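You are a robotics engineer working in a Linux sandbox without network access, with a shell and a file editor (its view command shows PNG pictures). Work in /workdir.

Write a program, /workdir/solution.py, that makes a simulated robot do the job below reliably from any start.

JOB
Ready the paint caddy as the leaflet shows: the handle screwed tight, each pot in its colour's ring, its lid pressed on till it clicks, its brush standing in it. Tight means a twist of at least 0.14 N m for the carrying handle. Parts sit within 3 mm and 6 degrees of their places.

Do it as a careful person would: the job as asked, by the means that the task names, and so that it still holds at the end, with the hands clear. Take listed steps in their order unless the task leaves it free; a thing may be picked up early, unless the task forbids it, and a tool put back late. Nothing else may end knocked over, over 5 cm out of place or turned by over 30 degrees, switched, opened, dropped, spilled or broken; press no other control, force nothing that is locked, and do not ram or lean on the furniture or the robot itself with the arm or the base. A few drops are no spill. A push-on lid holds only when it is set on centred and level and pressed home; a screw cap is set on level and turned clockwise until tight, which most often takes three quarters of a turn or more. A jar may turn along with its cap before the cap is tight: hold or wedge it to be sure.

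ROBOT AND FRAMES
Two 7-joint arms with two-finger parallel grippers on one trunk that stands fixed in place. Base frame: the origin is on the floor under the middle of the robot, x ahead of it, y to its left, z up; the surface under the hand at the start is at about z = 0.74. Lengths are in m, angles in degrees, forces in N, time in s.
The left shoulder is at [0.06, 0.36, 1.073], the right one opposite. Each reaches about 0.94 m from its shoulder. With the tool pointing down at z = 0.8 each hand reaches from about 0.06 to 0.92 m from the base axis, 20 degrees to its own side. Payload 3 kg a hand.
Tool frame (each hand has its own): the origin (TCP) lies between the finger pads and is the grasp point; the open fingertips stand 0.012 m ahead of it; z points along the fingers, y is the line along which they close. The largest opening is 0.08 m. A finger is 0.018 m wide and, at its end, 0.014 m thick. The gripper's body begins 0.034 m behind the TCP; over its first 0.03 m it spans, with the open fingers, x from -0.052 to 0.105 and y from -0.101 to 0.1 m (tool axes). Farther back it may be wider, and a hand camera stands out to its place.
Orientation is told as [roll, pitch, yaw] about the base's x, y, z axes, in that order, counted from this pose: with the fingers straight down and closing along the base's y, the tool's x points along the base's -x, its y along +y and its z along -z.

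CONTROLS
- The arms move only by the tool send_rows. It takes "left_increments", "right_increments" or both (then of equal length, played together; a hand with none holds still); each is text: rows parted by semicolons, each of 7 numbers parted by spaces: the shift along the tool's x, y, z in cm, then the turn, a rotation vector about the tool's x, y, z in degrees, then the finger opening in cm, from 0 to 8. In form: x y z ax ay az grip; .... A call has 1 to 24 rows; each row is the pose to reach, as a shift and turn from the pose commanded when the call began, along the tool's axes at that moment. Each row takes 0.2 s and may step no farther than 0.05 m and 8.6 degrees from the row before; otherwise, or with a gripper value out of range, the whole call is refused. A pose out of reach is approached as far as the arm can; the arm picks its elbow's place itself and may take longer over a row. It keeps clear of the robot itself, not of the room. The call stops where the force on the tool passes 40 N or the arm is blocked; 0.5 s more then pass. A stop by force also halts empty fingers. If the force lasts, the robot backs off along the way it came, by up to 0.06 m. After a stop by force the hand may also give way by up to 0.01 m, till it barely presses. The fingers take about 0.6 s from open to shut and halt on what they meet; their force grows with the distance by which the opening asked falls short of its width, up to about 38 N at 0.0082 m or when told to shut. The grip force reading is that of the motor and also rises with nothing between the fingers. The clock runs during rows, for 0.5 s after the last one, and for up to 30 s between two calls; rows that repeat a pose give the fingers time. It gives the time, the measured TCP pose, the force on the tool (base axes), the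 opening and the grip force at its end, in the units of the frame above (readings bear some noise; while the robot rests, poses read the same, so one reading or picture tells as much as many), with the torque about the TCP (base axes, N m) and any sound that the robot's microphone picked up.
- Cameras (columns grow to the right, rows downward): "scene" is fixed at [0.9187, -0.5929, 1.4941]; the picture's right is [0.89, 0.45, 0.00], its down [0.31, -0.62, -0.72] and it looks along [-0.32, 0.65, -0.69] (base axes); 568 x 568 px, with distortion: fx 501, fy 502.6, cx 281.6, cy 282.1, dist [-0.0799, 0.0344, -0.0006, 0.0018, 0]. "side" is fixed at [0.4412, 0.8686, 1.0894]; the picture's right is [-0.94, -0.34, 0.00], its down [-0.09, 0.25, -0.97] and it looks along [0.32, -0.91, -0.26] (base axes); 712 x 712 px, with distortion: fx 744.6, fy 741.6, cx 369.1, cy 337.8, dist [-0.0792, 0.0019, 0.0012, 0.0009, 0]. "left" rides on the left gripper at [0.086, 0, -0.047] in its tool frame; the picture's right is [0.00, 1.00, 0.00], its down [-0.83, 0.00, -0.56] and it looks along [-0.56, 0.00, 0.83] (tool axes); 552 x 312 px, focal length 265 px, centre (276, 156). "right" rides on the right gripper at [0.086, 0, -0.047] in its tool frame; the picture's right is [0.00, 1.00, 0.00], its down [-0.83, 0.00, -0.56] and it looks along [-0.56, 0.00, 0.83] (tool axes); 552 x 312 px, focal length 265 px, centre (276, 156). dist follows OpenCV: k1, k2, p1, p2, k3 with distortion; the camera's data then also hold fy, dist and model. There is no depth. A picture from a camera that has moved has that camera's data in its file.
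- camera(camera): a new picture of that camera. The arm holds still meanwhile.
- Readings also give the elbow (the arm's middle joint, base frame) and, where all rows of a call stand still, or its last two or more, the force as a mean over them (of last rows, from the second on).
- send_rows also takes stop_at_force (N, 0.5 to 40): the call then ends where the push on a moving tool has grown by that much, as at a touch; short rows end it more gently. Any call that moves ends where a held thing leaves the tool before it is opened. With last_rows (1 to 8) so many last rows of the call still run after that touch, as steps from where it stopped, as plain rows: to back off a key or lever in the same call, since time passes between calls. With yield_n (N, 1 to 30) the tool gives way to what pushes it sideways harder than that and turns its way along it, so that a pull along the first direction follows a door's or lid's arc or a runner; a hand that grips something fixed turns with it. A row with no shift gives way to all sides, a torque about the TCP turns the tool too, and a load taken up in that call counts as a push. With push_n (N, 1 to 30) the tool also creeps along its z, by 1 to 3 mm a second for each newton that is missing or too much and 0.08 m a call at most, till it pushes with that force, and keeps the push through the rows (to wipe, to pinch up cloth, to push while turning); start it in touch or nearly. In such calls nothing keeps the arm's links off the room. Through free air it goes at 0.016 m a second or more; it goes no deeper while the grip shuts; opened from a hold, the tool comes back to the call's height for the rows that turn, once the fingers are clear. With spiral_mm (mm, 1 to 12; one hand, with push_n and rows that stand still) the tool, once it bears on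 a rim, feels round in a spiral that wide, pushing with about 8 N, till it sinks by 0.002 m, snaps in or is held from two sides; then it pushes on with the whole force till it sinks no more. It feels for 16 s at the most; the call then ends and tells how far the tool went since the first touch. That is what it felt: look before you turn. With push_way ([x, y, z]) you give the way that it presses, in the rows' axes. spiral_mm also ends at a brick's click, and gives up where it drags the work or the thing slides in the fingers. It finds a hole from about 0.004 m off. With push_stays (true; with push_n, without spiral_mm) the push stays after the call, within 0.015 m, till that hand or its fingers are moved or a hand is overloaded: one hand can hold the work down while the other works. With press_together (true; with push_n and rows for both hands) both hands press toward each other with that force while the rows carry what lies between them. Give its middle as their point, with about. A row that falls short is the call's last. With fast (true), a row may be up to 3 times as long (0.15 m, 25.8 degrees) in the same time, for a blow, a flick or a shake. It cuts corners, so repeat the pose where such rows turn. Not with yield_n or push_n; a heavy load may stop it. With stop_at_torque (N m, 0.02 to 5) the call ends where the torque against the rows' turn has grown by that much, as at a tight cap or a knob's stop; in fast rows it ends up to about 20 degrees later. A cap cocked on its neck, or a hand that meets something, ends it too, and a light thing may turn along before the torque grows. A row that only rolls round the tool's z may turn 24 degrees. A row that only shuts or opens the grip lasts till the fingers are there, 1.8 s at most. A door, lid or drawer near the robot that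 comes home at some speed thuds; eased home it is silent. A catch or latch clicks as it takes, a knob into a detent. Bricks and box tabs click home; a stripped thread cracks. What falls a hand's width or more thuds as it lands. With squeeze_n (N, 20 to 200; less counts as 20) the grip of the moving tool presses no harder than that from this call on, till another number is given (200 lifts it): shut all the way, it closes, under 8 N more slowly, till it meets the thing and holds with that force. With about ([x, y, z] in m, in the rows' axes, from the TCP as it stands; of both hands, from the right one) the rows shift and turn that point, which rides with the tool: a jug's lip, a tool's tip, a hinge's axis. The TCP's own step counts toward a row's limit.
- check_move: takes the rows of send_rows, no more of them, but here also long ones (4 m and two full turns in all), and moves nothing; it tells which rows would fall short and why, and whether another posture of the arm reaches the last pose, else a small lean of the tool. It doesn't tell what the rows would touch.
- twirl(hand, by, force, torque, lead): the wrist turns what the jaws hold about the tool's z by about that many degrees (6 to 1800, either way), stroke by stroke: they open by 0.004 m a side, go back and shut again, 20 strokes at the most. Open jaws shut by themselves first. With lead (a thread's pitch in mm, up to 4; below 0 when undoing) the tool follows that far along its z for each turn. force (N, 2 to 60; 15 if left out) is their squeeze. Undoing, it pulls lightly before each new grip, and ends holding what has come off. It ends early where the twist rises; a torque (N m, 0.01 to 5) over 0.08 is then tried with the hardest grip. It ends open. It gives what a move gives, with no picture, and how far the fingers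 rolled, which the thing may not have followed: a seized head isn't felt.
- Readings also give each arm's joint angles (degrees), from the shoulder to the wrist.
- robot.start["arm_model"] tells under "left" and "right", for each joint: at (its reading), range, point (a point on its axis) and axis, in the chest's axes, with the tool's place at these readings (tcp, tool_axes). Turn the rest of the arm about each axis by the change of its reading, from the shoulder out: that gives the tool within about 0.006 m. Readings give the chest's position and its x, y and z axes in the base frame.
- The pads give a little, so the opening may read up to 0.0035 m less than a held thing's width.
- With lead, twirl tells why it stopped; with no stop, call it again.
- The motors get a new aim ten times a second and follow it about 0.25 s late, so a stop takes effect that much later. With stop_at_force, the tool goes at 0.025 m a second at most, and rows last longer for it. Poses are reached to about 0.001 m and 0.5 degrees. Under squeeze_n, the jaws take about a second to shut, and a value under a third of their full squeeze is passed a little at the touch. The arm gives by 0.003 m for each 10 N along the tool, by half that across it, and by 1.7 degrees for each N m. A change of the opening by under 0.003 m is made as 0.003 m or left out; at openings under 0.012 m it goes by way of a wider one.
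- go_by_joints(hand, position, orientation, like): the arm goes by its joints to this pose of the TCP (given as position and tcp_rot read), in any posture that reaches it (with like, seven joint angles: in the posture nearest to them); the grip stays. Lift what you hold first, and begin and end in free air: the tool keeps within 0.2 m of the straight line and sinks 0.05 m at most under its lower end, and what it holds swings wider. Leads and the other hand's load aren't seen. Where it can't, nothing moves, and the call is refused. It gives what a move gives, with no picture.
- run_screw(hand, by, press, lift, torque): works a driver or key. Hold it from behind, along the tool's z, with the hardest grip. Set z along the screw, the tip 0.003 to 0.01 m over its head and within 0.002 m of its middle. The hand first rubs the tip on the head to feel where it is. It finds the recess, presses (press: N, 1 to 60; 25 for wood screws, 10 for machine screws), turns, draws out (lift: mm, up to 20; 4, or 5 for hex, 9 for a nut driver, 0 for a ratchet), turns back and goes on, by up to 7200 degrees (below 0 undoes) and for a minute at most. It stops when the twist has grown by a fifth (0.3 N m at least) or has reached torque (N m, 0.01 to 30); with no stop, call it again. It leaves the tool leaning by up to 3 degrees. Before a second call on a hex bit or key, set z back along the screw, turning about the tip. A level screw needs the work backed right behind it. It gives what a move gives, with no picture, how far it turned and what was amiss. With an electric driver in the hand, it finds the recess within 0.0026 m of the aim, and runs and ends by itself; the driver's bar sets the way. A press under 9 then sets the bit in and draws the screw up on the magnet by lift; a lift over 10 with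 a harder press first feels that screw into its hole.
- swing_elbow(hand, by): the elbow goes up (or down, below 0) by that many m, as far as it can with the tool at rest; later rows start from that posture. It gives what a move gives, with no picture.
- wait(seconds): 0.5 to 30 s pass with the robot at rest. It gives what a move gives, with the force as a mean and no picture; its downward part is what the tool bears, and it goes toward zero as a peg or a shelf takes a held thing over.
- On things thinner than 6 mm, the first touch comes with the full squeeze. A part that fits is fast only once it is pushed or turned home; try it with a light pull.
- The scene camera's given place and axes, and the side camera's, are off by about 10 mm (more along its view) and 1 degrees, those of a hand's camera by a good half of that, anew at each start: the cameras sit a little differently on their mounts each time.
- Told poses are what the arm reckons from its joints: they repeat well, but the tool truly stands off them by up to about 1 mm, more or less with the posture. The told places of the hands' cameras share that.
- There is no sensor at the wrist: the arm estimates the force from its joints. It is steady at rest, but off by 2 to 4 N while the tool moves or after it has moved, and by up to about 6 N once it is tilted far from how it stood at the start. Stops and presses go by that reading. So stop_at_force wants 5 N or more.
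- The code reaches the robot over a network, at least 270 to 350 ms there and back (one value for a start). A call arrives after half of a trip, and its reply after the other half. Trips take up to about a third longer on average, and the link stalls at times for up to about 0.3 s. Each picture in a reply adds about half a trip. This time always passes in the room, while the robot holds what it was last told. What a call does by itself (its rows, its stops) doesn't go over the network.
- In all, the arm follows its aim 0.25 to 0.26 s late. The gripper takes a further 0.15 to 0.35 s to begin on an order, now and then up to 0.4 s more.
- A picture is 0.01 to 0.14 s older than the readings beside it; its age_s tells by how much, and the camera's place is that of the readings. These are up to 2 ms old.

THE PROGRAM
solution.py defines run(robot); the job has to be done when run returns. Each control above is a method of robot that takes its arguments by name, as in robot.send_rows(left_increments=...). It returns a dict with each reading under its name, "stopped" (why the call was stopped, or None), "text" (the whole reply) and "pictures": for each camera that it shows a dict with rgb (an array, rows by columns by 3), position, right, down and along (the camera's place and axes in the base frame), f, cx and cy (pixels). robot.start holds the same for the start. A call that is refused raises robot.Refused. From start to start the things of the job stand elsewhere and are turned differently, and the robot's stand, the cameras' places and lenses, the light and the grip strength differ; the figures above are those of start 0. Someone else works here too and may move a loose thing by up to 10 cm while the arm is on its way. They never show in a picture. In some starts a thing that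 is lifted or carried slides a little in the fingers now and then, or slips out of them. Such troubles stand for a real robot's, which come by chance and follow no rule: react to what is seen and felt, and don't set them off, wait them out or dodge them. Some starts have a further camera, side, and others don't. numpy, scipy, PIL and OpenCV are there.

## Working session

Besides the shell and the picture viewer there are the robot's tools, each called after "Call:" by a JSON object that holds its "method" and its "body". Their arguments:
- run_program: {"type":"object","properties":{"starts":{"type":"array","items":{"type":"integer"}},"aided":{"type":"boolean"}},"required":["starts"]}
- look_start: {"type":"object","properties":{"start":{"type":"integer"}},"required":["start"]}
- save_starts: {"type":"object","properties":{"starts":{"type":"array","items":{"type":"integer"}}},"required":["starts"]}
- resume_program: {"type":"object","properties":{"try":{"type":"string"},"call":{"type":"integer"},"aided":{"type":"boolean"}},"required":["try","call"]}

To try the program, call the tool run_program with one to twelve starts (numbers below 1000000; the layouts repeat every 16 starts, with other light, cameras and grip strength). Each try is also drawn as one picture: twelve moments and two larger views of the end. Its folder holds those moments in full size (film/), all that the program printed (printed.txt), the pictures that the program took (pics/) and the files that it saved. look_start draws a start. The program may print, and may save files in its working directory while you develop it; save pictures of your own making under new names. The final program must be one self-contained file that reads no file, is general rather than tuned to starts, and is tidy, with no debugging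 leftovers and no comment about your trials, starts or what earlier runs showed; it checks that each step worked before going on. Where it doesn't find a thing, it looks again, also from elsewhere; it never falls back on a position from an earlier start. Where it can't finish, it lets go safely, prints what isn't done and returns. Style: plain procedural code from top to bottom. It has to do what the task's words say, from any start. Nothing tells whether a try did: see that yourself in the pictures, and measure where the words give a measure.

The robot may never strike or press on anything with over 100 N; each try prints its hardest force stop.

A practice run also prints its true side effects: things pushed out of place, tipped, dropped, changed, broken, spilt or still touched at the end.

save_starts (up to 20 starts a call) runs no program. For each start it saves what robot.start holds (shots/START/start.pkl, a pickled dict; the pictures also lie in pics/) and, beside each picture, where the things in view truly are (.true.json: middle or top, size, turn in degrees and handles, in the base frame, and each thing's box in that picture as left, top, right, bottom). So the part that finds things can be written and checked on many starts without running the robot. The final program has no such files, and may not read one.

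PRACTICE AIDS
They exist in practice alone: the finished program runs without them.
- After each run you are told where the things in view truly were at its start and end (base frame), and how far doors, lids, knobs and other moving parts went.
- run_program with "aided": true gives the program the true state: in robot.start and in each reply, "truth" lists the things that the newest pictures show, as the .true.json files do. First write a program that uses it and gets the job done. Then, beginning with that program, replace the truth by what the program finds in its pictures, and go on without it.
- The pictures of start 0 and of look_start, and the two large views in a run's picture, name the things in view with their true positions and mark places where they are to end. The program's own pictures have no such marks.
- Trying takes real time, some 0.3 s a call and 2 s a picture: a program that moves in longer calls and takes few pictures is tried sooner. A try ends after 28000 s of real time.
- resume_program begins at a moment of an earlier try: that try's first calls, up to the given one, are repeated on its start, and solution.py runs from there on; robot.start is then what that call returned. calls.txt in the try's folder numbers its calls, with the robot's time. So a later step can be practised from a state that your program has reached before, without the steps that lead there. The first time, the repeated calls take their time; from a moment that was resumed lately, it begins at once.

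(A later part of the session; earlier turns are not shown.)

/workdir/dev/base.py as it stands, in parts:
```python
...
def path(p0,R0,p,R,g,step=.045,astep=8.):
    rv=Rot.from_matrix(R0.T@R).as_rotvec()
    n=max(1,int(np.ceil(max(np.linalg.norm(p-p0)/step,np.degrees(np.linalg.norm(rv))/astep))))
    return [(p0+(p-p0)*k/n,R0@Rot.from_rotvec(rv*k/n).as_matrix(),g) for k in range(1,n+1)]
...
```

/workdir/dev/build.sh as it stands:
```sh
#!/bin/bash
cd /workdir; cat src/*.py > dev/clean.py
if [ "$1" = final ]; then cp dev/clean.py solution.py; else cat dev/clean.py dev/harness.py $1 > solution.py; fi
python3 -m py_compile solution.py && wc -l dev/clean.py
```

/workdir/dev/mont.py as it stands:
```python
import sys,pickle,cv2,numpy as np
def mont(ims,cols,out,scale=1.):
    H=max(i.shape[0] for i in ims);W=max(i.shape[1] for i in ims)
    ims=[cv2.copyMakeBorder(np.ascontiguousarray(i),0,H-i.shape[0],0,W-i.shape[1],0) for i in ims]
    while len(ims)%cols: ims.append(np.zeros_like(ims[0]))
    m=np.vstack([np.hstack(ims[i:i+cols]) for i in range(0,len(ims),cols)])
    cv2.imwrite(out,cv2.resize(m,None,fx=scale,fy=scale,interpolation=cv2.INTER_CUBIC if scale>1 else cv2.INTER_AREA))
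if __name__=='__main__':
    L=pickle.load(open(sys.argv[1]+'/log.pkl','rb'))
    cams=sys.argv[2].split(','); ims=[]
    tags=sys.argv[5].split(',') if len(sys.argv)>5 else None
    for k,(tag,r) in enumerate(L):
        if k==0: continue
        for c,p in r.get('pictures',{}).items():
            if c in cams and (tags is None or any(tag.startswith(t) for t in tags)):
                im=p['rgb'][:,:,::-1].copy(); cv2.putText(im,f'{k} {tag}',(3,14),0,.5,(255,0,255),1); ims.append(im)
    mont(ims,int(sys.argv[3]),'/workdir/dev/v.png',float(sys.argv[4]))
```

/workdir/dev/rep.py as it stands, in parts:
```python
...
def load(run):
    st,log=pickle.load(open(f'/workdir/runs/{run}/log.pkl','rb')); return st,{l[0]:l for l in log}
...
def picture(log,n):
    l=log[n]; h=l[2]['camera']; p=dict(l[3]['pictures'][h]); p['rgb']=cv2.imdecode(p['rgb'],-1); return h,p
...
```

```bash
cd /workdir && tail -12 runs/023_start13/full.txt | cut -c1-160; grep -n "^  push" -A9 runs/023_start13/full.txt | grep -v "picture" | cut -c1-170; grep "yellow brush foot\|brown handle foot" runs/023_start13/full.txt | grep "^  #" | cut -c1-150 | uniq
```

```text
  #   blue brush foot 646.8 -141.0 744.4 ax -0.1 -0.0 s0.73 | true 647 -140 811 tilt 0 err -0.3 -1.0 0.9
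Traceback (most recent call last):
  File "solution.py", line 1414, in run
    try: _run(_Bot(robot))
         ~~~~^^^^^^^^^^^^^
  File "solution.py", line 1436, in _run
    _lay(w, name, spot, np.pi / 2); survey(w, name)
    ~~~~^^^^^^^^^^^^^^^^^^^^^^^^^^
  File "solution.py", line 1432, in _lay
    take_hold(w, c[0], th, c[1], look_closely(w, c[0], th, c[1])); lift(w, c[0], 0.08); put_aside(w, c[0], stop)
                 ~^^^
TypeError: 'NoneType' object is not subscriptable
120:  push 0.9s left [ 4.68e-01 -1.50e-01  7.58e-01  0.00e+00  3.00e+01 -1.80e+02] [ 0.466 -0.078]
121-  #84 l n=20  t=147 p=468.4 -149.6 812.7 r=-0.2 29.9 -179.9 F=0.4 -0.6 -1.7 Tz=0.14 o=0.0/24 
122-  #85 l n=3 _force=8 t=150 p=468.4 -150.4 758.9 r=0.2 30.2 179.8 F=1.2 -0.4 -0.9 Tz=0.05 o=0.0/24 
123-  #86 l n=4 _force=10 t=154 p=465.9 -77.7 759.1 r=-0.1 29.9 -179.9 F=0.2 -1.1 -2.1 Tz=0.00 o=0.0/24 
124-  #87 l n=3  t=156 p=465.8 -77.7 813.5 r=-0.2 29.9 -180.0 F=0.5 -0.5 0.3 Tz=0.00 o=0.0/25 
125-  #89 l n=24  t=162 p=560.2 333.9 1033.1 r=-0.3 5.1 -31.1 F=1.3 -0.4 -0.5 Tz=0.10 o=0.0/24 
126-  #90 l n=6  t=164 p=579.5 420.4 1049.6 r=-0.1 -0.1 0.0 F=1.2 0.0 -1.0 Tz=0.28 o=0.0/24 
128-  #93 l n=10  t=167 p=580.7 170.1 1049.4 r=-0.1 -0.1 0.0 F=1.6 0.8 -0.3 Tz=0.20 o=0.0/24 
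--
164:  push 1.0s left [ 4.67e-01 -8.70e-02  7.57e-01  0.00e+00 -1.50e+01 -1.80e+02] [ 0.467 -0.015]
165-  #105 l n=19  t=191 p=466.3 -86.8 812.2 r=-0.1 -15.0 179.9 F=0.4 0.5 0.0 Tz=0.27 o=0.0/24 
166-  #106 l n=3 _force=8 t=194 p=468.3 -87.7 756.6 r=-0.1 -15.0 180.0 F=2.3 -0.3 1.0 Tz=0.33 o=0.0/24 
167-  #107 l n=4 _force=10 t=198 p=465.6 -14.2 756.5 r=0.0 -14.9 -179.6 F=3.3 -0.3 0.7 Tz=0.12 o=0.0/24 
168-  #108 l n=3  t=199 p=466.4 -13.5 811.0 r=0.0 -14.9 -179.5 F=1.9 1.0 0.6 Tz=0.26 o=0.0/24 
169-  #110 l n=24  t=205 p=561.7 345.1 1032.0 r=-0.3 -2.5 -31.3 F=0.6 -0.9 -1.0 Tz=0.07 o=0.0/24 
170-  #111 l n=6  t=207 p=581.9 419.7 1049.3 r=0.0 0.1 -0.3 F=0.8 1.5 -0.1 Tz=0.30 o=0.0/24 
172-  #114 l n=10  t=211 p=580.0 170.0 1050.5 r=-0.2 -0.2 0.0 F=2.0 1.0 -0.6 Tz=0.02 o=0.0/24 
--
263:  push 1.0s left [   0.451    0.231    0.758    0.     -30.    -150.   ] [0.45  0.314]
264-  #156 l n=16  t=289 p=451.2 230.9 812.0 r=-0.2 -30.1 -149.8 F=3.6 1.2 2.1 Tz=0.13 o=0.0/25 
265-  #157 l n=3 _force=8 t=292 p=450.7 231.7 757.4 r=-0.2 -30.0 -149.8 F=2.4 1.4 1.7 Tz=0.26 o=0.0/25 
266-  #158 l n=5 _force=10 t=296 p=450.8 313.8 758.8 r=-0.2 -30.0 -149.8 F=3.6 -1.0 5.8 Tz=0.12 o=0.0/25 
267-  #159 l n=3  t=298 p=450.0 314.2 813.1 r=0.2 -29.8 -150.0 F=2.6 2.0 -0.5 Tz=0.24 o=0.0/25 
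268-  #161 l n=24  t=304 p=573.4 414.7 1045.4 r=0.1 -1.5 -7.5 F=1.5 -0.4 -1.1 Tz=0.13 o=0.0/24 
269-  #162 l n=3  t=305 p=580.8 420.6 1050.4 r=0.1 0.0 0.1 F=2.0 -1.3 -0.5 Tz=0.15 o=0.0/25 
271-  #165 l n=10  t=309 p=579.2 169.2 1049.6 r=0.1 0.0 0.1 F=1.3 0.8 -0.4 Tz=-0.07 o=0.0/25 
--
307:  push 0.8s left [  0.448   0.301   0.758   0.     30.    -30.   ] [0.444 0.384]
308-  #177 l n=18  t=336 p=448.3 301.3 813.3 r=-0.2 30.4 -29.8 F=1.6 -0.8 0.1 Tz=0.22 o=0.0/25 
309-  #178 l n=3 _force=8 t=339 p=449.0 301.5 757.3 r=0.1 29.9 -30.0 F=2.5 -0.7 1.3 Tz=0.31 o=0.0/25 
310-  #179 l n=5 _force=10 t=343 p=444.6 384.1 758.0 r=0.0 29.9 -30.0 F=3.6 -0.3 1.1 Tz=0.25 o=0.0/25 
311-  #180 l n=3  t=344 p=444.4 384.4 813.4 r=0.1 29.8 -30.0 F=1.6 1.5 0.0 Tz=0.22 o=0.0/25 
312-  #182 l n=13  t=348 p=580.8 419.7 1049.2 r=0.1 -0.1 0.0 F=2.5 0.2 0.0 Tz=0.04 o=0.0/25 
314-  #185 l n=10  t=352 p=579.1 169.1 1050.9 r=0.1 0.0 -0.1 F=2.5 0.7 0.1 Tz=0.17 o=0.0/25 
316-  #188 l n=10  t=355 p=579.9 -59.5 1050.5 r=-0.3 0.1 0.0 F=1.3 0.6 -0.8 Tz=0.06 o=0.0/24 
  #   brown handle foot 735.0 408.1 744.5 ax 0.2 -0.3 s0.80 | true 732 411 819 tilt 0 err 3.3 -3.3 1.0 
  #   yellow brush foot 571.6 -139.5 746.7 ax 0.1 -0.0 s0.84 | true 572 -138 811 tilt 0 err -0.2 -1.5 3.2 
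  #   brown handle foot 730.4 410.2 743.3 ax 0.1 0.0 s0.88 | true 732 411 819 tilt 0 err -1.4 -0.8 -0.2 
  #   yellow brush foot 570.6 -138.4 746.3 ax 0.0 0.0 s0.87 | true 572 -138 811 tilt 0 err -1.3 -0.4 2.8 
  #   brown handle foot 730.7 410.4 743.1 ax 0.1 0.0 s0.90 | true 732 411 819 tilt 0 err -1.2 -0.6 -0.4 
  #   yellow brush foot 460.8 -128.1 754.4 ax -0.4 57.3 s0.87 | true 466 -60 747 tilt 90 err -5.6 -0.6 7.4 
  #   brown handle foot 730.5 410.4 743.2 ax 0.1 -0.0 s0.83 | true 732 411 819 tilt 0 err -1.3 -0.6 -0.3 
  #   yellow brush foot 467.5 -127.8 746.8 ax -1.9 57.3 s0.93 | true 466 -60 747 tilt 90 err -0.8 -0.3 -0.4 
  #   brown handle foot 730.3 410.2 742.9 ax 0.2 0.0 s0.89 | true 732 411 819 tilt 0 err -1.5 -0.8 -0.6 
  #   yellow brush foot 467.5 -127.8 746.8 ax -1.9 57.3 s0.93 | true 468 3 746 tilt 90 err -2.8 -63.3 0.6 
  #   brown handle foot 730.2 410.3 743.0 ax 0.2 -0.0 s0.81 | true 732 411 819 tilt 0 err -1.5 -0.7 -0.5 
  #   yellow brush foot 466.9 -64.7 746.0 ax -0.1 57.3 s0.93 | true 468 3 746 tilt 90 err -1.2 -0.2 0.0 
  #   brown handle foot 730.2 410.2 743.6 ax 0.1 -0.0 s0.89 | true 732 411 819 tilt 0 err -1.7 -0.8 0.1 
  #   yellow brush foot 466.9 -64.7 746.0 ax -0.1 57.3 s0.93 | true 467 67 746 tilt 90 err -0.2 -64.2 0.0 
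  #   brown handle foot 730.2 410.2 743.6 ax 0.1 -0.0 s0.83 | true 732 411 819 tilt 0 err -1.7 -0.8 0.1 
  #   yellow brush foot 466.1 -1.1 746.0 ax 0.3 57.3 s0.94 | true 467 67 746 tilt 90 err -0.5 -0.6 0.1 
  #   brown handle foot 450.8 263.3 758.5 ax -0.5 57.3 s0.83 | true 450 341 755 tilt 88 err 0.1 -2.2 3.4 
  #   yellow brush foot 466.1 -1.1 746.0 ax 0.3 57.3 s0.94 | true 467 67 746 tilt 90 err -0.5 -0.6 0.1 
  #   brown handle foot 450.6 264.2 753.1 ax -0.5 57.3 s0.91 | true 450 341 755 tilt 88 err -0.0 -1.4 0.2 
  #   yellow brush foot 467.5 169.3 743.2 ax 0.2 -57.3 s0.62 | true 467 67 746 tilt 90 err 0.8 34.8 -2.7 
  #   brown handle foot 450.6 264.2 753.1 ax -0.5 57.3 s0.91 | true 444 411 755 tilt 88 err 6.0 -71.4 0.2 
  #   yellow brush foot 467.5 169.3 743.2 ax 0.2 -57.3 s0.62 | true 467 67 746 tilt 90 err 0.8 34.8 -2.7 
  #   brown handle foot 446.8 334.3 752.4 ax -2.9 57.2 s1.09 | true 444 411 755 tilt 88 err -1.0 -1.3 -0.6 
  #   yellow brush foot 466.6 169.1 742.3 ax 1.6 -57.3 s0.75 | true 467 67 746 tilt 90 err 1.5 34.6 -3.4 
  #   brown handle foot 446.8 334.3 752.4 ax -2.9 57.2 s1.09 | true 441 477 755 tilt 88 err 2.0 -67.3 -0.6 
  #   yellow brush foot 466.6 169.1 742.3 ax 1.6 -57.3 s0.75 | true 467 67 746 tilt 90 err 1.5 34.6 -3.4 
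  #   brown handle foot 441.2 401.5 754.8 ax -1.1 57.3 s1.09 | true 441 477 755 tilt 88 err -1.2 -0.1 0.3 
  #   yellow brush foot 466.6 169.1 742.3 ax 1.6 -57.3 s0.75 | true 467 67 746 tilt 90 err 1.5 34.6 -3.4 
  #   brown handle foot 441.4 400.3 753.1 ax -1.2 57.3 s0.95 | true 441 477 755 tilt 88 err -1.2 -1.2 0.1 
  #   yellow brush foot 466.4 -5.4 745.7 ax 0.4 57.3 s0.71 | true 467 67 746 tilt 90 err -0.2 -4.9 0.4 
  #   brown handle foot 441.6 400.5 753.2 ax -1.3 57.3 s1.00 | true 441 477 755 tilt 88 err -1.1 -1.0 0.1 
  #   yellow brush foot 467.1 -1.6 746.7 ax 0.2 57.3 s0.69 | true 467 67 746 tilt 90 err 0.3 -1.1 0.6 
```

```bash
cd /workdir && dev/build.sh
```

```text
1349 dev/clean.py
```

Call:
{"method": "run_program", "body": {"starts": [17,18,19,20,21,22], "aided": true}}

```text
start 17: the program ran to its end; ended at 602 s after 332 calls; force stops 0; side effects: none; picture: runs/024_start17/film.png
truly, at the start (base frame, m): paint caddy block middle [0.675, 0.139, 0.762], turned 152.0 degrees; red paint pot middle [0.689, 0.489, 0.771], turned 40.0 degrees; stubby red brush middle [0.787, -0.177, 0.811], turned -87.0 degrees; yellow paint pot middle [0.615, 0.394, 0.771], turned -97.0 degrees; stubby yellow brush middle [0.637, -0.185, 0.811], turned -87.0 degrees; blue paint pot middle [0.781, 0.468, 0.771], turned -97.0 degrees; stubby blue brush middle [0.712, -0.181, 0.811], turned -87.0 degrees; carrying handle middle [0.763, 0.369, 0.819], turned 83.0 degrees; red funnel lid middle [0.703, -0.12, 0.755], turned -124.0 degrees; yellow funnel lid middle [0.621, -0.088, 0.755], turned 93.0 degrees; blue funnel lid middle [0.793, -0.077, 0.755], turned 93.0 degrees; lid and brush tray middle [0.709, -0.123, 0.764], turned -87.0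 degrees
truly, at the end (base frame, m): paint caddy block middle [0.675, 0.141, 0.762], turned 151.0 degrees; red paint pot middle [0.744, 0.156, 0.779], turned 61.0 degrees; stubby red brush middle [0.744, 0.155, 0.824], turned 173.0 degrees; yellow paint pot middle [0.652, 0.1, 0.779], turned -117.0 degrees; stubby yellow brush middle [0.653, 0.1, 0.823], turned -87.0 degrees; blue paint pot middle [0.651, 0.209, 0.779], turned -97.0 degrees; stubby blue brush middle [0.652, 0.209, 0.824], turned -86.0 degrees; carrying handle middle [0.682, 0.155, 0.846], turned -161.0 degrees; red funnel lid middle [0.744, 0.156, 0.81], turned 176.0 degrees; yellow funnel lid middle [0.652, 0.1, 0.81], turned 123.0 degrees; blue funnel lid middle [0.651, 0.209, 0.81], turned 116.0 degrees; purple dabber middle [0.37, 0.88, 0.765], turned -90.0 degrees; yellow painting shirt middle [0.597, 0.908, 0.772], its own corners (two of the hem, then the upper outer ends) [[0.58, 0.862, 0.741], [0.585, 0.927, 0.741], [0.58, 0.994, 0.741], [0.638, 0.847, 0.741]], the middle of its top edge [0.59, 0.949, 0.774], 19% lying open; orange dabber middle [0.421, 0.969, 0.769], turned -90.0 degrees; white tub middle [0.39, 1.0, 0.76], turned -90.0 degrees
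red brush: it doesn't sit as it should
The paint caddy is ready.
real 825 calls 332

start 18: the program ran to its end; ended at 552 s after 314 calls; force stops 0; side effects: none; picture: runs/024_start18/film.png
truly, at the start (base frame, m): paint caddy block middle [0.657, 0.212, 0.762], turned 23.0 degrees; red paint pot middle [0.609, 0.493, 0.771], turned -14.0 degrees; stubby red brush middle [0.728, -0.122, 0.811], turned -94.0 degrees; yellow paint pot middle [0.594, 0.411, 0.771], turned -87.0 degrees; stubby yellow brush middle [0.578, -0.111, 0.811], turned -94.0 degrees; blue paint pot middle [0.745, 0.513, 0.771], turned -87.0 degrees; stubby blue brush middle [0.653, -0.117, 0.811], turned -94.0 degrees; carrying handle middle [0.744, 0.413, 0.819], turned 93.0 degrees; red funnel lid middle [0.649, -0.056, 0.755], turned 105.0 degrees; yellow funnel lid middle [0.574, -0.012, 0.755], turned 86.0 degrees; blue funnel lid middle [0.746, -0.023, 0.755], turned 86.0 degrees; lid and brush tray middle [0.657, -0.059, 0.764], turned -94.0 degrees
truly, at the end (base frame, m): paint caddy block middle [0.651, 0.203, 0.762], turned 19.0 degrees; red paint pot middle [0.615, 0.142, 0.779], turned 6.0 degrees; stubby red brush middle [0.615, 0.143, 0.823], turned -94.0 degrees; yellow paint pot middle [0.636, 0.247, 0.779], turned -88.0 degrees; stubby yellow brush middle [0.637, 0.247, 0.823], turned -94.0 degrees; blue paint pot middle [0.716, 0.176, 0.779], turned -79.0 degrees; stubby blue brush middle [0.715, 0.176, 0.823], turned -134.0 degrees; carrying handle middle [0.656, 0.188, 0.846], turned -70.0 degrees; red funnel lid middle [0.615, 0.142, 0.81], turned -175.0 degrees; yellow funnel lid middle [0.636, 0.247, 0.81], turned 84.0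 degrees; blue funnel lid middle [0.716, 0.176, 0.81], turned -14.0 degrees; yellow painting shirt middle [0.547, 0.958, 0.772], its own corners (two of the hem, then the upper outer ends) [[0.53, 0.912, 0.741], [0.535, 0.977, 0.741], [0.53, 1.044, 0.741], [0.588, 0.897, 0.741]], the middle of its top edge [0.54, 0.999, 0.774], 19% lying open; paint pot tray middle [0.662, 0.459, 0.749], turned -87.0 degrees
blue pot: it is no longer where it was
The paint caddy is ready.
real 748 calls 314

start 19: the program ran to its end; ended at 541 s after 298 calls; force stops 0; side effects: none; picture: runs/024_start19/film.png
truly, at the start (base frame, m): paint caddy block middle [0.65, 0.186, 0.762], turned 76.0 degrees; red paint pot middle [0.665, 0.446, 0.771], turned -112.0 degrees; stubby red brush middle [0.74, -0.132, 0.811], turned -87.0 degrees; yellow paint pot middle [0.596, 0.445, 0.771], turned -87.0 degrees; stubby yellow brush middle [0.591, -0.14, 0.811], turned -87.0 degrees; blue paint pot middle [0.746, 0.546, 0.771], turned -87.0 degrees; stubby blue brush middle [0.666, -0.136, 0.811], turned -87.0 degrees; carrying handle middle [0.746, 0.446, 0.819], turned 93.0 degrees; red funnel lid middle [0.653, -0.03, 0.755], turned -74.0 degrees; yellow funnel lid middle [0.575, -0.043, 0.755], turned 93.0 degrees; blue funnel lid middle [0.746, -0.032, 0.755], turned 93.0 degrees; lid and brush tray middle [0.663, -0.078, 0.764], turned -87.0 degrees; paint caddy leaflet middle [0.915, 0.2, 0.873], turned -90.0 degrees; paint pot tray middle [0.664, 0.493, 0.749], turned -87.0 degrees
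truly, at the end (base frame, m): paint caddy block middle [0.656, 0.188, 0.762], turned 74.0 degrees; red paint pot middle [0.684, 0.122, 0.779], turned -162.0 degrees; stubby red brush middle [0.684, 0.121, 0.823], turned -18.0 degrees; yellow paint pot middle [0.611, 0.201, 0.779], turned -88.0 degrees; stubby yellow brush middle [0.611, 0.2, 0.823], turned -87.0 degrees; blue paint pot middle [0.715, 0.226, 0.779], turned -87.0 degrees; stubby blue brush middle [0.715, 0.226, 0.823], turned -87.0 degrees; carrying handle middle [0.671, 0.183, 0.846], turned -119.0 degrees; red funnel lid middle [0.684, 0.122, 0.81], turned 15.0 degrees; yellow funnel lid middle [0.611, 0.201, 0.81], turned 93.0 degrees; blue funnel lid middle [0.715, 0.226, 0.81], turned 24.0 degrees; purple dabber middle [0.32, 0.93, 0.765], turned -90.0 degrees; yellow painting shirt middle [0.547, 0.958, 0.772], its own corners (two of the hem, then the upper outer ends) [[0.53, 0.912, 0.741], [0.535, 0.977, 0.741], [0.53, 1.044, 0.741], [0.588, 0.897, 0.741]], the middle of its top edge [0.54, 0.999, 0.774], 19% lying open; paint pot tray middle [0.664, 0.493, 0.749], turned -87.0 degrees; orange dabber middle [0.371, 1.019, 0.769], turned -90.0 degrees
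The paint caddy is ready.
real 740 calls 298

start 20: the program ran to its end; ended at 583 s after 324 calls; force stops 0; side effects: none; picture: runs/024_start20/film.png
truly, at the start (base frame, m): paint caddy block middle [0.648, 0.16, 0.762], turned -179.0 degrees; red paint pot middle [0.657, 0.466, 0.771], turned 156.0 degrees; stubby red brush middle [0.79, -0.188, 0.811], turned -90.0 degrees; yellow paint pot middle [0.645, 0.385, 0.771], turned -90.0 degrees; stubby yellow brush middle [0.64, -0.188, 0.811], turned -90.0 degrees; blue paint pot middle [0.8, 0.48, 0.771], turned -90.0 degrees; stubby blue brush middle [0.715, -0.188, 0.811], turned -90.0 degrees; carrying handle middle [0.795, 0.38, 0.819], turned 90.0 degrees; red funnel lid middle [0.708, -0.076, 0.755], turned 108.0 degrees; yellow funnel lid middle [0.629, -0.09, 0.755], turned 90.0 degrees; blue funnel lid middle [0.801, -0.088, 0.755], turned 90.0 degrees; lid and brush tray middle [0.715, -0.13, 0.764], turned -90.0 degrees; paint pot tray middle [0.715, 0.43, 0.749], turned -90.0 degrees
truly, at the end (base frame, m): paint caddy block middle [0.649, 0.162, 0.762], turned -179.0 degrees; red paint pot middle [0.702, 0.209, 0.779], turned 166.0 degrees; stubby red brush middle [0.702, 0.209, 0.823], turned -165.0 degrees; yellow paint pot middle [0.65, 0.116, 0.779], turned -90.0 degrees; stubby yellow brush middle [0.65, 0.116, 0.823], turned -70.0 degrees; blue paint pot middle [0.594, 0.207, 0.779], turned -93.0 degrees; stubby blue brush middle [0.594, 0.207, 0.823], turned -90.0 degrees; carrying handle middle [0.649, 0.177, 0.849], turned 156.0 degrees; red funnel lid middle [0.702, 0.209, 0.81], turned 100.0 degrees; yellow funnel lid middle [0.65, 0.116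, 0.81], turned 140.0 degrees; blue funnel lid middle [0.594, 0.207, 0.81], turned 109.0 degrees; purple dabber middle [0.37, 0.88, 0.765], turned -90.0 degrees; yellow painting shirt middle [0.597, 0.908, 0.772], its own corners (two of the hem, then the upper outer ends) [[0.58, 0.862, 0.741], [0.585, 0.927, 0.741], [0.58, 0.994, 0.741], [0.638, 0.847, 0.741]], the middle of its top edge [0.59, 0.949, 0.774], 19% lying open; orange dabber middle [0.421, 0.969, 0.769], turned -90.0 degrees; white tub middle [0.39, 1.0, 0.76], turned -90.0 degrees
red pot: it is no longer where it was
red brush: it can't be put there as it is held
The paint caddy is ready.
real 766 calls 324

start 21: the program ran to its end; ended at 598 s after 322 calls; force stops 0; side effects: none; picture: runs/024_start21/film.png
truly, at the start (base frame, m): paint caddy block middle [0.635, 0.111, 0.762], turned 107.0 degrees; red paint pot middle [0.611, 0.428, 0.771], turned -97.0 degrees; stubby red brush middle [0.734, -0.224, 0.811], turned -88.0 degrees; yellow paint pot middle [0.59, 0.325, 0.771], turned -86.0 degrees; stubby yellow brush middle [0.584, -0.23, 0.811], turned -88.0 degrees; blue paint pot middle [0.737, 0.432, 0.771], turned -86.0 degrees; stubby blue brush middle [0.659, -0.227, 0.811], turned -88.0 degrees; carrying handle middle [0.74, 0.332, 0.819], turned 94.0 degrees; red funnel lid middle [0.655, -0.124, 0.755], turned 92.0 degrees; yellow funnel lid middle [0.569, -0.133, 0.755], turned 92.0 degrees; blue funnel lid middle [0.741, -0.124, 0.755], turned 92.0 degrees; lid and brush tray middle [0.657, -0.169, 0.764], turned -88.0 degrees; paint caddy leaflet middle [0.915, 0.1, 0.873], turned -90.0 degrees; paint pot tray middle [0.656, 0.376, 0.749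], turned -86.0 degrees
truly, at the end (base frame, m): paint caddy block middle [0.64, 0.115, 0.762], turned 106.0 degrees; red paint pot middle [0.699, 0.076, 0.779], turned -127.0 degrees; stubby red brush middle [0.699, 0.076, 0.823], turned -88.0 degrees; yellow paint pot middle [0.596, 0.102, 0.779], turned -75.0 degrees; stubby yellow brush middle [0.596, 0.102, 0.823], turned -88.0 degrees; blue paint pot middle [0.67, 0.18, 0.779], turned -85.0 degrees; stubby blue brush middle [0.671, 0.18, 0.823], turned -107.0 degrees; carrying handle middle [0.655, 0.12, 0.846], turned -87.0 degrees; red funnel lid middle [0.699, 0.076, 0.81], turned 3.0 degrees; yellow funnel lid middle [0.596, 0.102, 0.81], turned 102.0 degrees; blue funnel lid middle [0.67, 0.18, 0.81], turned 52.0 degrees; purple dabber middle [0.32, 0.83, 0.765], turned -90.0 degrees; yellow painting shirt middle [0.547, 0.858, 0.772], its own corners (two of the hem, then the upper outer ends) [[0.53, 0.812, 0.741], [0.535, 0.877, 0.741], [0.53, 0.944, 0.741], [0.588, 0.797, 0.741]], the middle of its top edge [0.54, 0.899, 0.774], 19% lying open; orange dabber middle [0.371, 0.919, 0.769], turned -90.0 degrees; white tub middle [0.34, 0.95, 0.76], turned -90.0 degrees
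red lid: it is no longer where it was
The paint caddy is ready.
real 812 calls 322

start 22: the program ran to its end; ended at 612 s after 338 calls; force stops 0; side effects: none; picture: runs/024_start22/film.png
truly, at the start (base frame, m): paint caddy block middle [0.627, 0.159, 0.762], turned -159.0 degrees; red paint pot middle [0.661, 0.428, 0.771], turned -170.0 degrees; stubby red brush middle [0.736, -0.178, 0.811], turned -86.0 degrees; yellow paint pot middle [0.584, 0.426, 0.771], turned -93.0 degrees; stubby yellow brush middle [0.586, -0.188, 0.811], turned -86.0 degrees; blue paint pot middle [0.744, 0.512, 0.771], turned -93.0 degrees; stubby blue brush middle [0.661, -0.183, 0.811], turned -86.0 degrees; carrying handle middle [0.733, 0.413, 0.819], turned 87.0 degrees; red funnel lid middle [0.654, -0.08, 0.755], turned 94.0 degrees; yellow funnel lid middle [0.568, -0.091, 0.755], turned 94.0 degrees; blue funnel lid middle [0.74, -0.077, 0.755], turned 94.0 degrees; lid and brush tray middle [0.657, -0.125, 0.764], turned -86.0 degrees; paint caddy leaflet middle [0.915, 0.15, 0.873], turned -90.0 degrees; paint pot tray middle [0.656, 0.467, 0.749], turned -93.0 degrees
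truly, at the end (base frame, m): paint caddy block middle [0.629, 0.162, 0.762], turned -162.0 degrees; red paint pot middle [0.666, 0.222, 0.779], turned 179.0 degrees; stubby red brush middle [0.666, 0.222, 0.823], turned -136.0 degrees; yellow paint pot middle [0.644, 0.118, 0.779], turned -130.0 degrees; stubby yellow brush middle [0.644, 0.119, 0.823], turned -147.0 degrees; blue paint pot middle [0.564, 0.189, 0.779], turned -93.0 degrees; stubby blue brush middle [0.564, 0.19, 0.823], turned -87.0 degrees; carrying handle middle [0.624, 0.177, 0.846], turned 140.0 degrees; red funnel lid middle [0.666, 0.222, 0.81], turned 94.0 degrees; yellow funnel lid middle [0.644, 0.118, 0.81], turned -73.0 degrees; blue funnel lid middle [0.564, 0.189, 0.81], turned 74.0 degrees; yellow painting shirt middle [0.547, 0.908, 0.772], its own corners (two of the hem, then the upper outer ends) [[0.53, 0.862, 0.741], [0.535, 0.927, 0.741], [0.53, 0.994, 0.741], [0.588, 0.847, 0.741]], the middle of its top edge [0.54, 0.949, 0.774], 19% lying open; paint pot tray middle [0.656, 0.467, 0.749], turned -93.0 degrees
brown handle: it slipped out of the fingers
blue pot: it is no longer where it was
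The paint caddy is ready.
real 805 calls 338
```

```bash
cd /workdir; awk '/===== \(.handle/{p=1} /===== \(.pot/{if(p) exit} p' runs/024_start20/full.txt | grep -v "^  #   " | cut -c1-210
```

```text
===== ('handle', 'brown') real 77
  #42 l n=17  t=77 p=580.5 420.7 1048.9 r=-0.2 -0.1 0.2 F=0.6 1.8 -1.5 Tz=-0.02 o=80.1/0 
  #43 picture left
  #45 l n=10  t=81 p=579.2 169.3 1049.7 r=0.1 0.4 -0.2 F=-0.9 1.4 -2.4 Tz=0.13 o=80.1/0 
  #46 picture left
  #48 l n=10  t=85 p=580.6 -59.5 1049.5 r=0.0 0.0 -0.2 F=-1.7 1.6 -1.1 Tz=0.03 o=80.1/0 
  #49 picture left
  stock 3.0s missing [] leaflet [0.875 0.18 ] 
  plan 0.6s ('left', array([   0.795,    0.381,    0.879,    0.   ,    0.   , -110.   ]), 0.135, None)
  #51 l n=19  t=93 p=793.6 381.3 935.8 r=0.4 0.0 -109.6 F=0.3 2.7 1.4 Tz=-0.02 o=52.2/0 
  #52 picture left
  see ok 0.93 n 122 brown handle foot 795.7 379.9 744.1 ax 0.0 0.1 s0.83 | true 795 380 819 tilt 0 err 0.8 -0.0 0.6
  #53 l n=1  t=95 p=794.7 381.1 919.0 r=-0.1 -0.1 -110.1 F=0.4 2.1 -1.1 Tz=0.08 o=52.2/0 
  #54 l n=3 _force=8 t=97 p=795.4 381.2 877.4 r=-0.1 -0.1 -110.1 F=0.1 -1.4 -1.0 Tz=0.04 o=52.2/0 
  #55 l n=1 eeze_n=200 t=99 p=795.4 381.4 877.2 r=-0.1 -0.1 -110.1 F=0.4 -1.0 -1.1 Tz=0.03 o=32.5/28 
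  #56 picture left
  held 0.87 n 155 in hand 1.0 0.0 134.2 slant -0.3 brown handle foot 796.2 380.4 744.1 ax 0.1 0.1 s0.83 | true 795 380 819 tilt 0 err 1.3 0.5 0.6
  #57 l n=3  t=101 p=795.3 381.2 922.7 r=-0.1 -0.1 -110.1 F=-1.3 1.1 -3.6 Tz=-0.10 o=32.5/28 
  #59 l n=24  t=108 p=649.7 175.2 932.8 r=0.0 -0.6 59.9 F=-0.5 1.6 -0.5 Tz=0.03 o=32.5/28 
  #60 l n=2  t=109 p=649.7 175.4 932.3 r=0.0 -0.6 60.3 F=-1.4 1.7 -1.4 Tz=0.02 o=32.5/28 
  #61 picture left
  load share 1.14 n 156 in hand 1.0 0.0 134.2 slant -0.3 y -0.0 brown handle foot 651.3 177.1 799.5 ax -0.3 -0.6 s0.83 | true 650 177 875 tilt 0 err 0.8 -0.7 0.0
  see ok 1.00 n 177 stud 649.0 175.1 770.1 yaw -178.33
  #62 l n=1  t=110 p=648.4 174.9 933.5 r=0.0 -0.6 60.2 F=1.2 1.2 -2.6 Tz=-0.01 o=32.5/28 
  #63 l n=11 _force=6 t=113 p=648.6 174.5 916.9 r=0.0 -0.6 60.3 F=-2.0 1.3 -1.9 Tz=-0.08 o=32.5/28 STOP 
  touched at 9.0
  #64 l n=1  t=114 p=648.6 174.6 920.6 r=0.1 -0.6 60.3 F=-0.8 0.4 -0.3 Tz=-0.14 o=32.5/28 
  #65 l n=1  t=115 p=647.3 173.9 920.6 r=0.0 -0.6 60.2 F=-0.3 -0.5 -1.4 Tz=0.02 o=32.5/28 
  #66 l n=7 _force=6 t=117 p=647.2 174.7 908.5 r=-0.1 -0.5 60.3 F=-0.2 3.2 0.4 Tz=0.09 o=32.5/28 STOP 
  touched at 0.6
  #67 l n=1  t=118 p=647.3 174.7 908.5 r=-0.1 -0.6 60.3 F=-2.2 5.9 6.5 Tz=0.08 o=32.5/28 
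  #68 l n=23 torque=0.25 t=124 p=648.3 175.8 907.8 r=-0.3 -0.6 -115.7 F=-2.5 7.4 3.2 Tz=-0.12 o=32.5/28 
  #69 l n=1  t=125 p=648.2 175.5 908.1 r=-0.3 -0.5 -115.7 F=-1.5 5.8 -3.3 Tz=-0.08 o=32.5/28 
  #70 l n=1  t=126 p=647.8 173.9 907.9 r=-0.2 -1.0 -115.7 F=0.6 3.3 -1.7 Tz=-0.08 o=49.7/0 
  #71 picture left
  see ok 1.00 n 197 stud 648.7 175.5 769.7 yaw -178.18
  #72 l n=1  t=128 p=648.1 176.5 909.0 r=0.0 0.1 -115.7 F=-1.1 1.8 -2.3 Tz=-0.06 o=49.7/0 
  #73 l n=14  t=132 p=648.1 176.9 908.5 r=0.0 0.2 69.9 F=-0.9 0.9 -1.2 Tz=0.03 o=49.7/0 
  #74 l n=1 eeze_n=25 t=133 p=648.1 176.9 908.5 r=0.0 0.2 69.9 F=0.1 0.7 -2.3 Tz=0.05 o=32.5/24 
  #75 l n=1  t=134 p=648.2 176.8 908.5 r=0.1 0.2 69.8 F=-1.8 1.5 3.6 Tz=0.04 o=32.5/24 
  #76 l n=22 torque=0.25 t=140 p=646.6 175.6 907.2 r=0.1 0.3 177.9 F=-4.9 0.4 2.5 Tz=-0.02 o=32.5/24 
  #77 l n=1  t=141 p=646.7 175.6 907.3 r=0.2 0.2 177.8 F=-3.5 0.1 -0.7 Tz=-0.04 o=32.5/24 
  #78 l n=1  t=142 p=648.0 176.2 907.5 r=0.2 0.2 177.8 F=-1.0 0.9 -1.0 Tz=-0.03 o=50.4/0 
  #79 picture left
  see ok 1.00 n 202 stud 649.3 175.4 769.9 yaw -178.17
  #80 l n=1  t=144 p=648.8 176.2 907.3 r=-0.3 0.3 177.8 F=-0.3 4.1 -1.0 Tz=-0.08 o=50.4/0 
  #81 l n=14  t=148 p=649.4 176.5 908.0 r=-0.2 0.4 70.5 F=1.0 -0.1 -1.2 Tz=-0.14 o=50.4/0 
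  #82 l n=1 eeze_n=25 t=149 p=648.8 176.7 907.5 r=-0.1 0.4 70.0 F=-3.4 4.3 -0.9 Tz=-0.16 o=33.3/23 
  #83 l n=1  t=150 p=648.7 176.6 907.5 r=-0.2 0.4 70.0 F=-2.4 5.0 4.4 Tz=-0.14 o=33.3/24 
  #84 l n=22 torque=0.25 t=152 p=649.2 176.5 907.4 r=-0.2 0.5 45.6 F=0.0 0.5 0.9 Tz=0.01 o=33.3/23 STOP 
  #85 l n=1  t=153 p=648.8 176.6 908.0 r=0.0 0.4 45.5 F=-1.1 2.0 -6.2 Tz=-0.05 o=33.3/24 
  #86 l n=1  t=155 p=648.7 176.7 908.6 r=-0.1 0.3 45.5 F=-0.3 0.1 0.9 Tz=-0.05 o=50.4/0 
  #87 picture left
  see ok 1.00 n 208 stud 649.2 175.6 770.1 yaw -178.33
  #88 l n=1  t=156 p=648.5 175.4 909.5 r=-0.1 0.3 45.5 F=-0.4 0.5 -0.8 Tz=-0.03 o=50.4/0 
  #89 l n=14  t=160 p=648.6 175.2 909.5 r=0.0 0.0 69.9 F=-1.2 0.6 -0.1 Tz=-0.16 o=50.4/0 
  #90 l n=1 eeze_n=25 t=162 p=648.5 175.4 909.6 r=0.0 0.0 69.9 F=-4.9 2.1 -0.6 Tz=-0.11 o=33.3/25 
  #91 l n=1  t=163 p=648.4 175.4 909.6 r=0.0 0.0 69.9 F=-7.9 3.1 6.7 Tz=-0.14 o=33.3/25 
  #92 l n=22 torque=0.25 t=164 p=648.2 175.6 909.5 r=0.0 0.0 58.6 F=-2.2 0.7 -0.2 Tz=-0.02 o=33.3/24 STOP 
  #93 l n=1  t=165 p=647.8 175.6 910.2 r=0.2 -0.1 58.4 F=0.9 0.3 -7.0 Tz=-0.01 o=33.3/25 
  #94 l n=1  t=168 p=648.3 175.9 909.8 r=0.0 0.0 58.4 F=0.6 2.4 -1.2 Tz=0.04 o=50.0/0 
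  #95 l n=3  t=169 p=648.2 176.0 967.7 r=0.0 0.0 58.4 F=0.4 0.6 -2.1 Tz=-0.01 o=50.0/0 
  #96 picture left
  see ok 1.00 n 155 stud 649.7 176.3 770.3 yaw -178.41
  see ok 1.06 n 122 brown handle foot 649.4 176.2 773.4 ax 0.1 0.1 s0.83 | true 649 177 849 tilt 0 err 0.5 -0.7 -0.1
```

```bash
cd /workdir && cat > dev/t29.py <<'EOF'
from rep import *
for run in sys.argv[1:]:
    st,log=load(run); prev=None; out=[]; tot=0
    for n in sorted(log):
        l=log[n]
        if l[1]=='send_rows':
            h='left' if 'left_increments' in l[2] else 'right'
            if 'stop_at_torque' in l[2]:
                a=abs(l[3][h+'_joint angles'][6]-prev[h+'_joint angles'][6]); tot+=a
                out.append('%d%s(T%.2f>%.2f F%s)'%(a,'!' if l[3]['stopped'] else '',prev[h+'_wrist_torque'][2],l[3][h+'_wrist_torque'][2],','.join('%.0f'%f for f in prev[h+'_force'])))
                last=l
            prev=l[3]
    print(run,'total %.0f'%tot,' '.join(out))
print(last[3]['text'])
EOF
python3 dev/t29.py 016_start3 016_start4 016_start5 017_start6 024_start17 024_start18 024_start19 024_start21 024_start22 024_start20
```

```text
016_start3 total 1360 164(T0.14>-0.08 F-2,2,5) 233(T-0.03>-0.13 F-6,2,6) 234(T-0.01>-0.05 F-2,2,6) 233(T-0.11>-0.04 F-1,3,5) 232(T-0.06>-0.04 F-2,2,5) 231(T0.02>0.15 F-5,2,7) 26!(T0.14>-0.12 F-3,2,5) 4!(T-0.10>0.00 F-1,2,4)
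016_start4 total 1335 164(T0.14>0.17 F-1,3,7) 136!(T-0.12>0.13 F-1,1,5) 232(T0.12>0.07 F-0,1,5) 232(T-0.08>-0.03 F-2,2,7) 232(T0.07>0.02 F-2,0,6) 233(T-0.04>-0.11 F-5,3,7) 92!(T0.02>0.05 F-5,2,6) 12!(T0.10>0.00 F0,2,5)
016_start5 total 1340 163(T0.03>0.01 F-2,2,6) 232(T0.07>0.06 F4,-0,6) 233(T-0.01>0.01 F0,1,4) 232(T0.00>-0.05 F-1,0,6) 232(T-0.06>0.08 F-4,2,6) 231(T0.10>0.18 F-2,1,5) 8!(T0.05>-0.04 F-2,1,6) 6!(T0.00>-0.07 F-2,1,5)
017_start6 total 1339 165(T-0.01>-0.05 F-2,-2,6) 233(T0.02>-0.01 F-1,-1,5) 232(T-0.03>-0.05 F-2,-0,6) 232(T0.03>-0.02 F-3,0,5) 231(T-0.07>-0.12 F-1,-0,4) 229!(T-0.08>-0.17 F-3,0,5) 14!(T-0.12>-0.05 F-6,2,5)
024_start17 total 1340 163(T0.07>-0.14 F-3,1,5) 233(T-0.03>-0.12 F-1,-2,5) 70!(T-0.14>-0.01 F-3,2,5) 232(T-0.05>-0.13 F-3,0,5) 233(T-0.10>-0.09 F-1,2,5) 233(T-0.08>0.14 F-3,2,7) 158!(T-0.10>-0.07 F-4,1,7) 14!(T-0.02>-0.02 F-3,1,5)
024_start18 total 1399 165(T-0.08>0.10 F-3,-1,6) 234(T-0.04>0.01 F-2,2,9) 233(T0.12>0.16 F-2,-0,6) 234(T0.06>0.00 F-2,1,7) 234(T0.03>0.03 F-4,1,5) 234(T0.08>0.28 F-2,0,6) 48!(T0.15>-0.19 F-1,1,7) 15!(T0.04>-0.09 F-0,1,6)
024_start19 total 1352 165(T0.04>-0.12 F-1,0,8) 232(T-0.09>0.02 F-2,0,7) 40!(T-0.23>0.01 F-0,0,6) 233(T-0.16>-0.11 F-0,-0,6) 233(T-0.10>-0.18 F-2,1,6) 233(T-0.13>-0.09 F-1,0,6) 201!(T0.09>-0.06 F-4,1,8) 10!(T-0.08>-0.09 F-2,1,6)
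024_start21 total 1354 165(T0.20>0.12 F-2,1,6) 233(T0.17>0.03 F-3,1,8) 159!(T0.07>0.06 F-2,0,9) 155!(T0.00>0.11 F0,0,5) 234(T0.09>0.07 F-3,-0,6) 232(T0.08>0.16 F-3,2,8) 26!(T-0.01>0.22 F-3,2,8) 144!(T0.15>0.09 F-1,-0,4) 2!(T0.01>0.10 F-1,0,6)
024_start22 total 1353 164(T0.21>0.15 F-4,1,9) 231(T0.11>-0.01 F-1,1,6) 215!(T0.06>0.05 F-2,-0,9) 231(T0.09>0.02 F-5,4,6) 232(T0.17>0.13 F-4,1,6) 232(T-0.01>0.03 F-2,2,7) 40!(T0.20>0.02 F-2,-1,6) 5!(T0.04>0.12 F-4,0,8)
024_start20 total 434 166(T0.08>-0.12 F-2,6,6) 234(T0.04>-0.02 F-2,2,4) 23!(T-0.14>0.01 F-2,5,4) 10!(T-0.14>-0.02 F-8,3,7)
time_s: 164.3
left_position: [0.6482, 0.1756, 0.9095]
left_tcp_rot: [0.0, 0.0, 58.6]
left_force: [-2.2, 0.7, -0.2]
left_wrist_torque: [-0.47, 0.03, -0.02]
left_opening: 0.0333
left_grip_force: 24.4
left_joint angles: [18.7, 23.0, -1.4, 112.3, 0.8, 44.7, 75.5]
left_elbow: [0.2501, 0.2979, 1.3311]
right_position: [0.4225, -0.6807, 1.0388]
right_tcp_rot: [0.1, 0.0, -19.9]
right_force: [-1.8, 0.8, -0.5]
right_wrist_torque: [-0.11, -0.25, 0.04]
right_opening: 0.0801
right_grip_force: 0.2
right_joint angles: [-34.9, -8.7, -6.5, 133.5, -1.0, 55.2, -20.8]
right_elbow: [0.0818, -0.387, 1.398]
left joints allow a turn about the tool's z of: [320.0, -50.0]
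chest position: [-0.0, 0.0002, 1.073]
chest axes: [[1.0, 0.0, 0.0], [0.0, 1.0, -0.0002], [0.0, 0.0002, 1.0]]
stopped in row 4 (left hand): the torque grew by the amount asked; the commanded pose is now the measured one
```

```bash
cd /workdir && ls runs/024_start20 runs/024_start20/film | head -40; python3 - <<'EOF'
import sys; sys.path.insert(0,'/workdir/dev')
from rep import *
st,log=load('024_start20')
for n in (84,92): print(n,log[n][3]['stopped'])
for n in (52,61,71,79,87,96): print(n,[t for t in log[n][3]['truth'] if 'handle' in t['name'] or 'block' in t['name']])
from mont import mont
mont([picture(log,n)[1]['rgb'][...,::-1].copy() for n in (61,71,87,96)],2,'dev/v.png',1)
EOF
```

```text
runs/024_start20:
calls.txt
film
film.png
full.txt
log.pkl
pics
printed.txt
solution.py

runs/024_start20/film:
00_0s.png
01_28s.png
02_51s.png
03_77s.png
04_108s.png
05_140s.png
06_177s.png
07_228s.png
08_288s.png
09_382s.png
10_476s.png
11_583s.png
84 stopped in row 4 (left hand): the torque grew by the amount asked; the commanded pose is now the measured one
92 stopped in row 4 (left hand): the torque grew by the amount asked; the commanded pose is now the measured one
52 [{'name': 'paint caddy block', 'centre': [0.648, 0.16, 0.762], 'size': [0.19, 0.175, 0.044], 'yaw': -179.0, 'tilt': 0, 'foot_top_z': [0.74, 0.784]}, {'name': 'carrying handle', 'centre': [0.795, 0.38, 0.819], 'size': [0.034, 0.034, 0.151], 'yaw': 90.0, 'tilt': 0, 'foot_top_z': [0.744, 0.895]}]
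61 [{'name': 'paint caddy block', 'centre': [0.648, 0.16, 0.762], 'size': [0.19, 0.175, 0.044], 'yaw': -179.0, 'tilt': 0, 'foot_top_z': [0.74, 0.784]}, {'name': 'carrying handle', 'centre': [0.65, 0.177, 0.875], 'size': [0.034, 0.034, 0.151], 'yaw': -100.0, 'tilt': 0, 'foot_top_z': [0.799, 0.95]}]
71 [{'name': 'paint caddy block', 'centre': [0.648, 0.16, 0.762], 'size': [0.19, 0.175, 0.044], 'yaw': -178.0, 'tilt': 0, 'foot_top_z': [0.74, 0.784]}, {'name': 'carrying handle', 'centre': [0.648, 0.176, 0.85], 'size': [0.034, 0.034, 0.151], 'yaw': 83.0, 'tilt': 0, 'foot_top_z': [0.775, 0.926]}]
79 [{'name': 'paint caddy block', 'centre': [0.648, 0.16, 0.762], 'size': [0.19, 0.175, 0.044], 'yaw': -178.0, 'tilt': 0, 'foot_top_z': [0.74, 0.784]}, {'name': 'carrying handle', 'centre': [0.648, 0.176, 0.849], 'size': [0.034, 0.034, 0.151], 'yaw': -168.0, 'tilt': 0, 'foot_top_z': [0.774, 0.925]}]
87 [{'name': 'paint caddy block', 'centre': [0.649, 0.161, 0.762], 'size': [0.19, 0.175, 0.044], 'yaw': -179.0, 'tilt': 0, 'foot_top_z': [0.74, 0.784]}, {'name': 'carrying handle', 'centre': [0.648, 0.176, 0.849], 'size': [0.034, 0.034, 0.151], 'yaw': 167.0, 'tilt': 0, 'foot_top_z': [0.774, 0.925]}]
96 [{'name': 'paint caddy block', 'centre': [0.649, 0.162, 0.762], 'size': [0.19, 0.175, 0.044], 'yaw': -179.0, 'tilt': 0, 'foot_top_z': [0.74, 0.784]}, {'name': 'carrying handle', 'centre': [0.649, 0.177, 0.849], 'size': [0.034, 0.034, 0.151], 'yaw': 156.0, 'tilt': 0, 'foot_top_z': [0.774, 0.925]}]
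```

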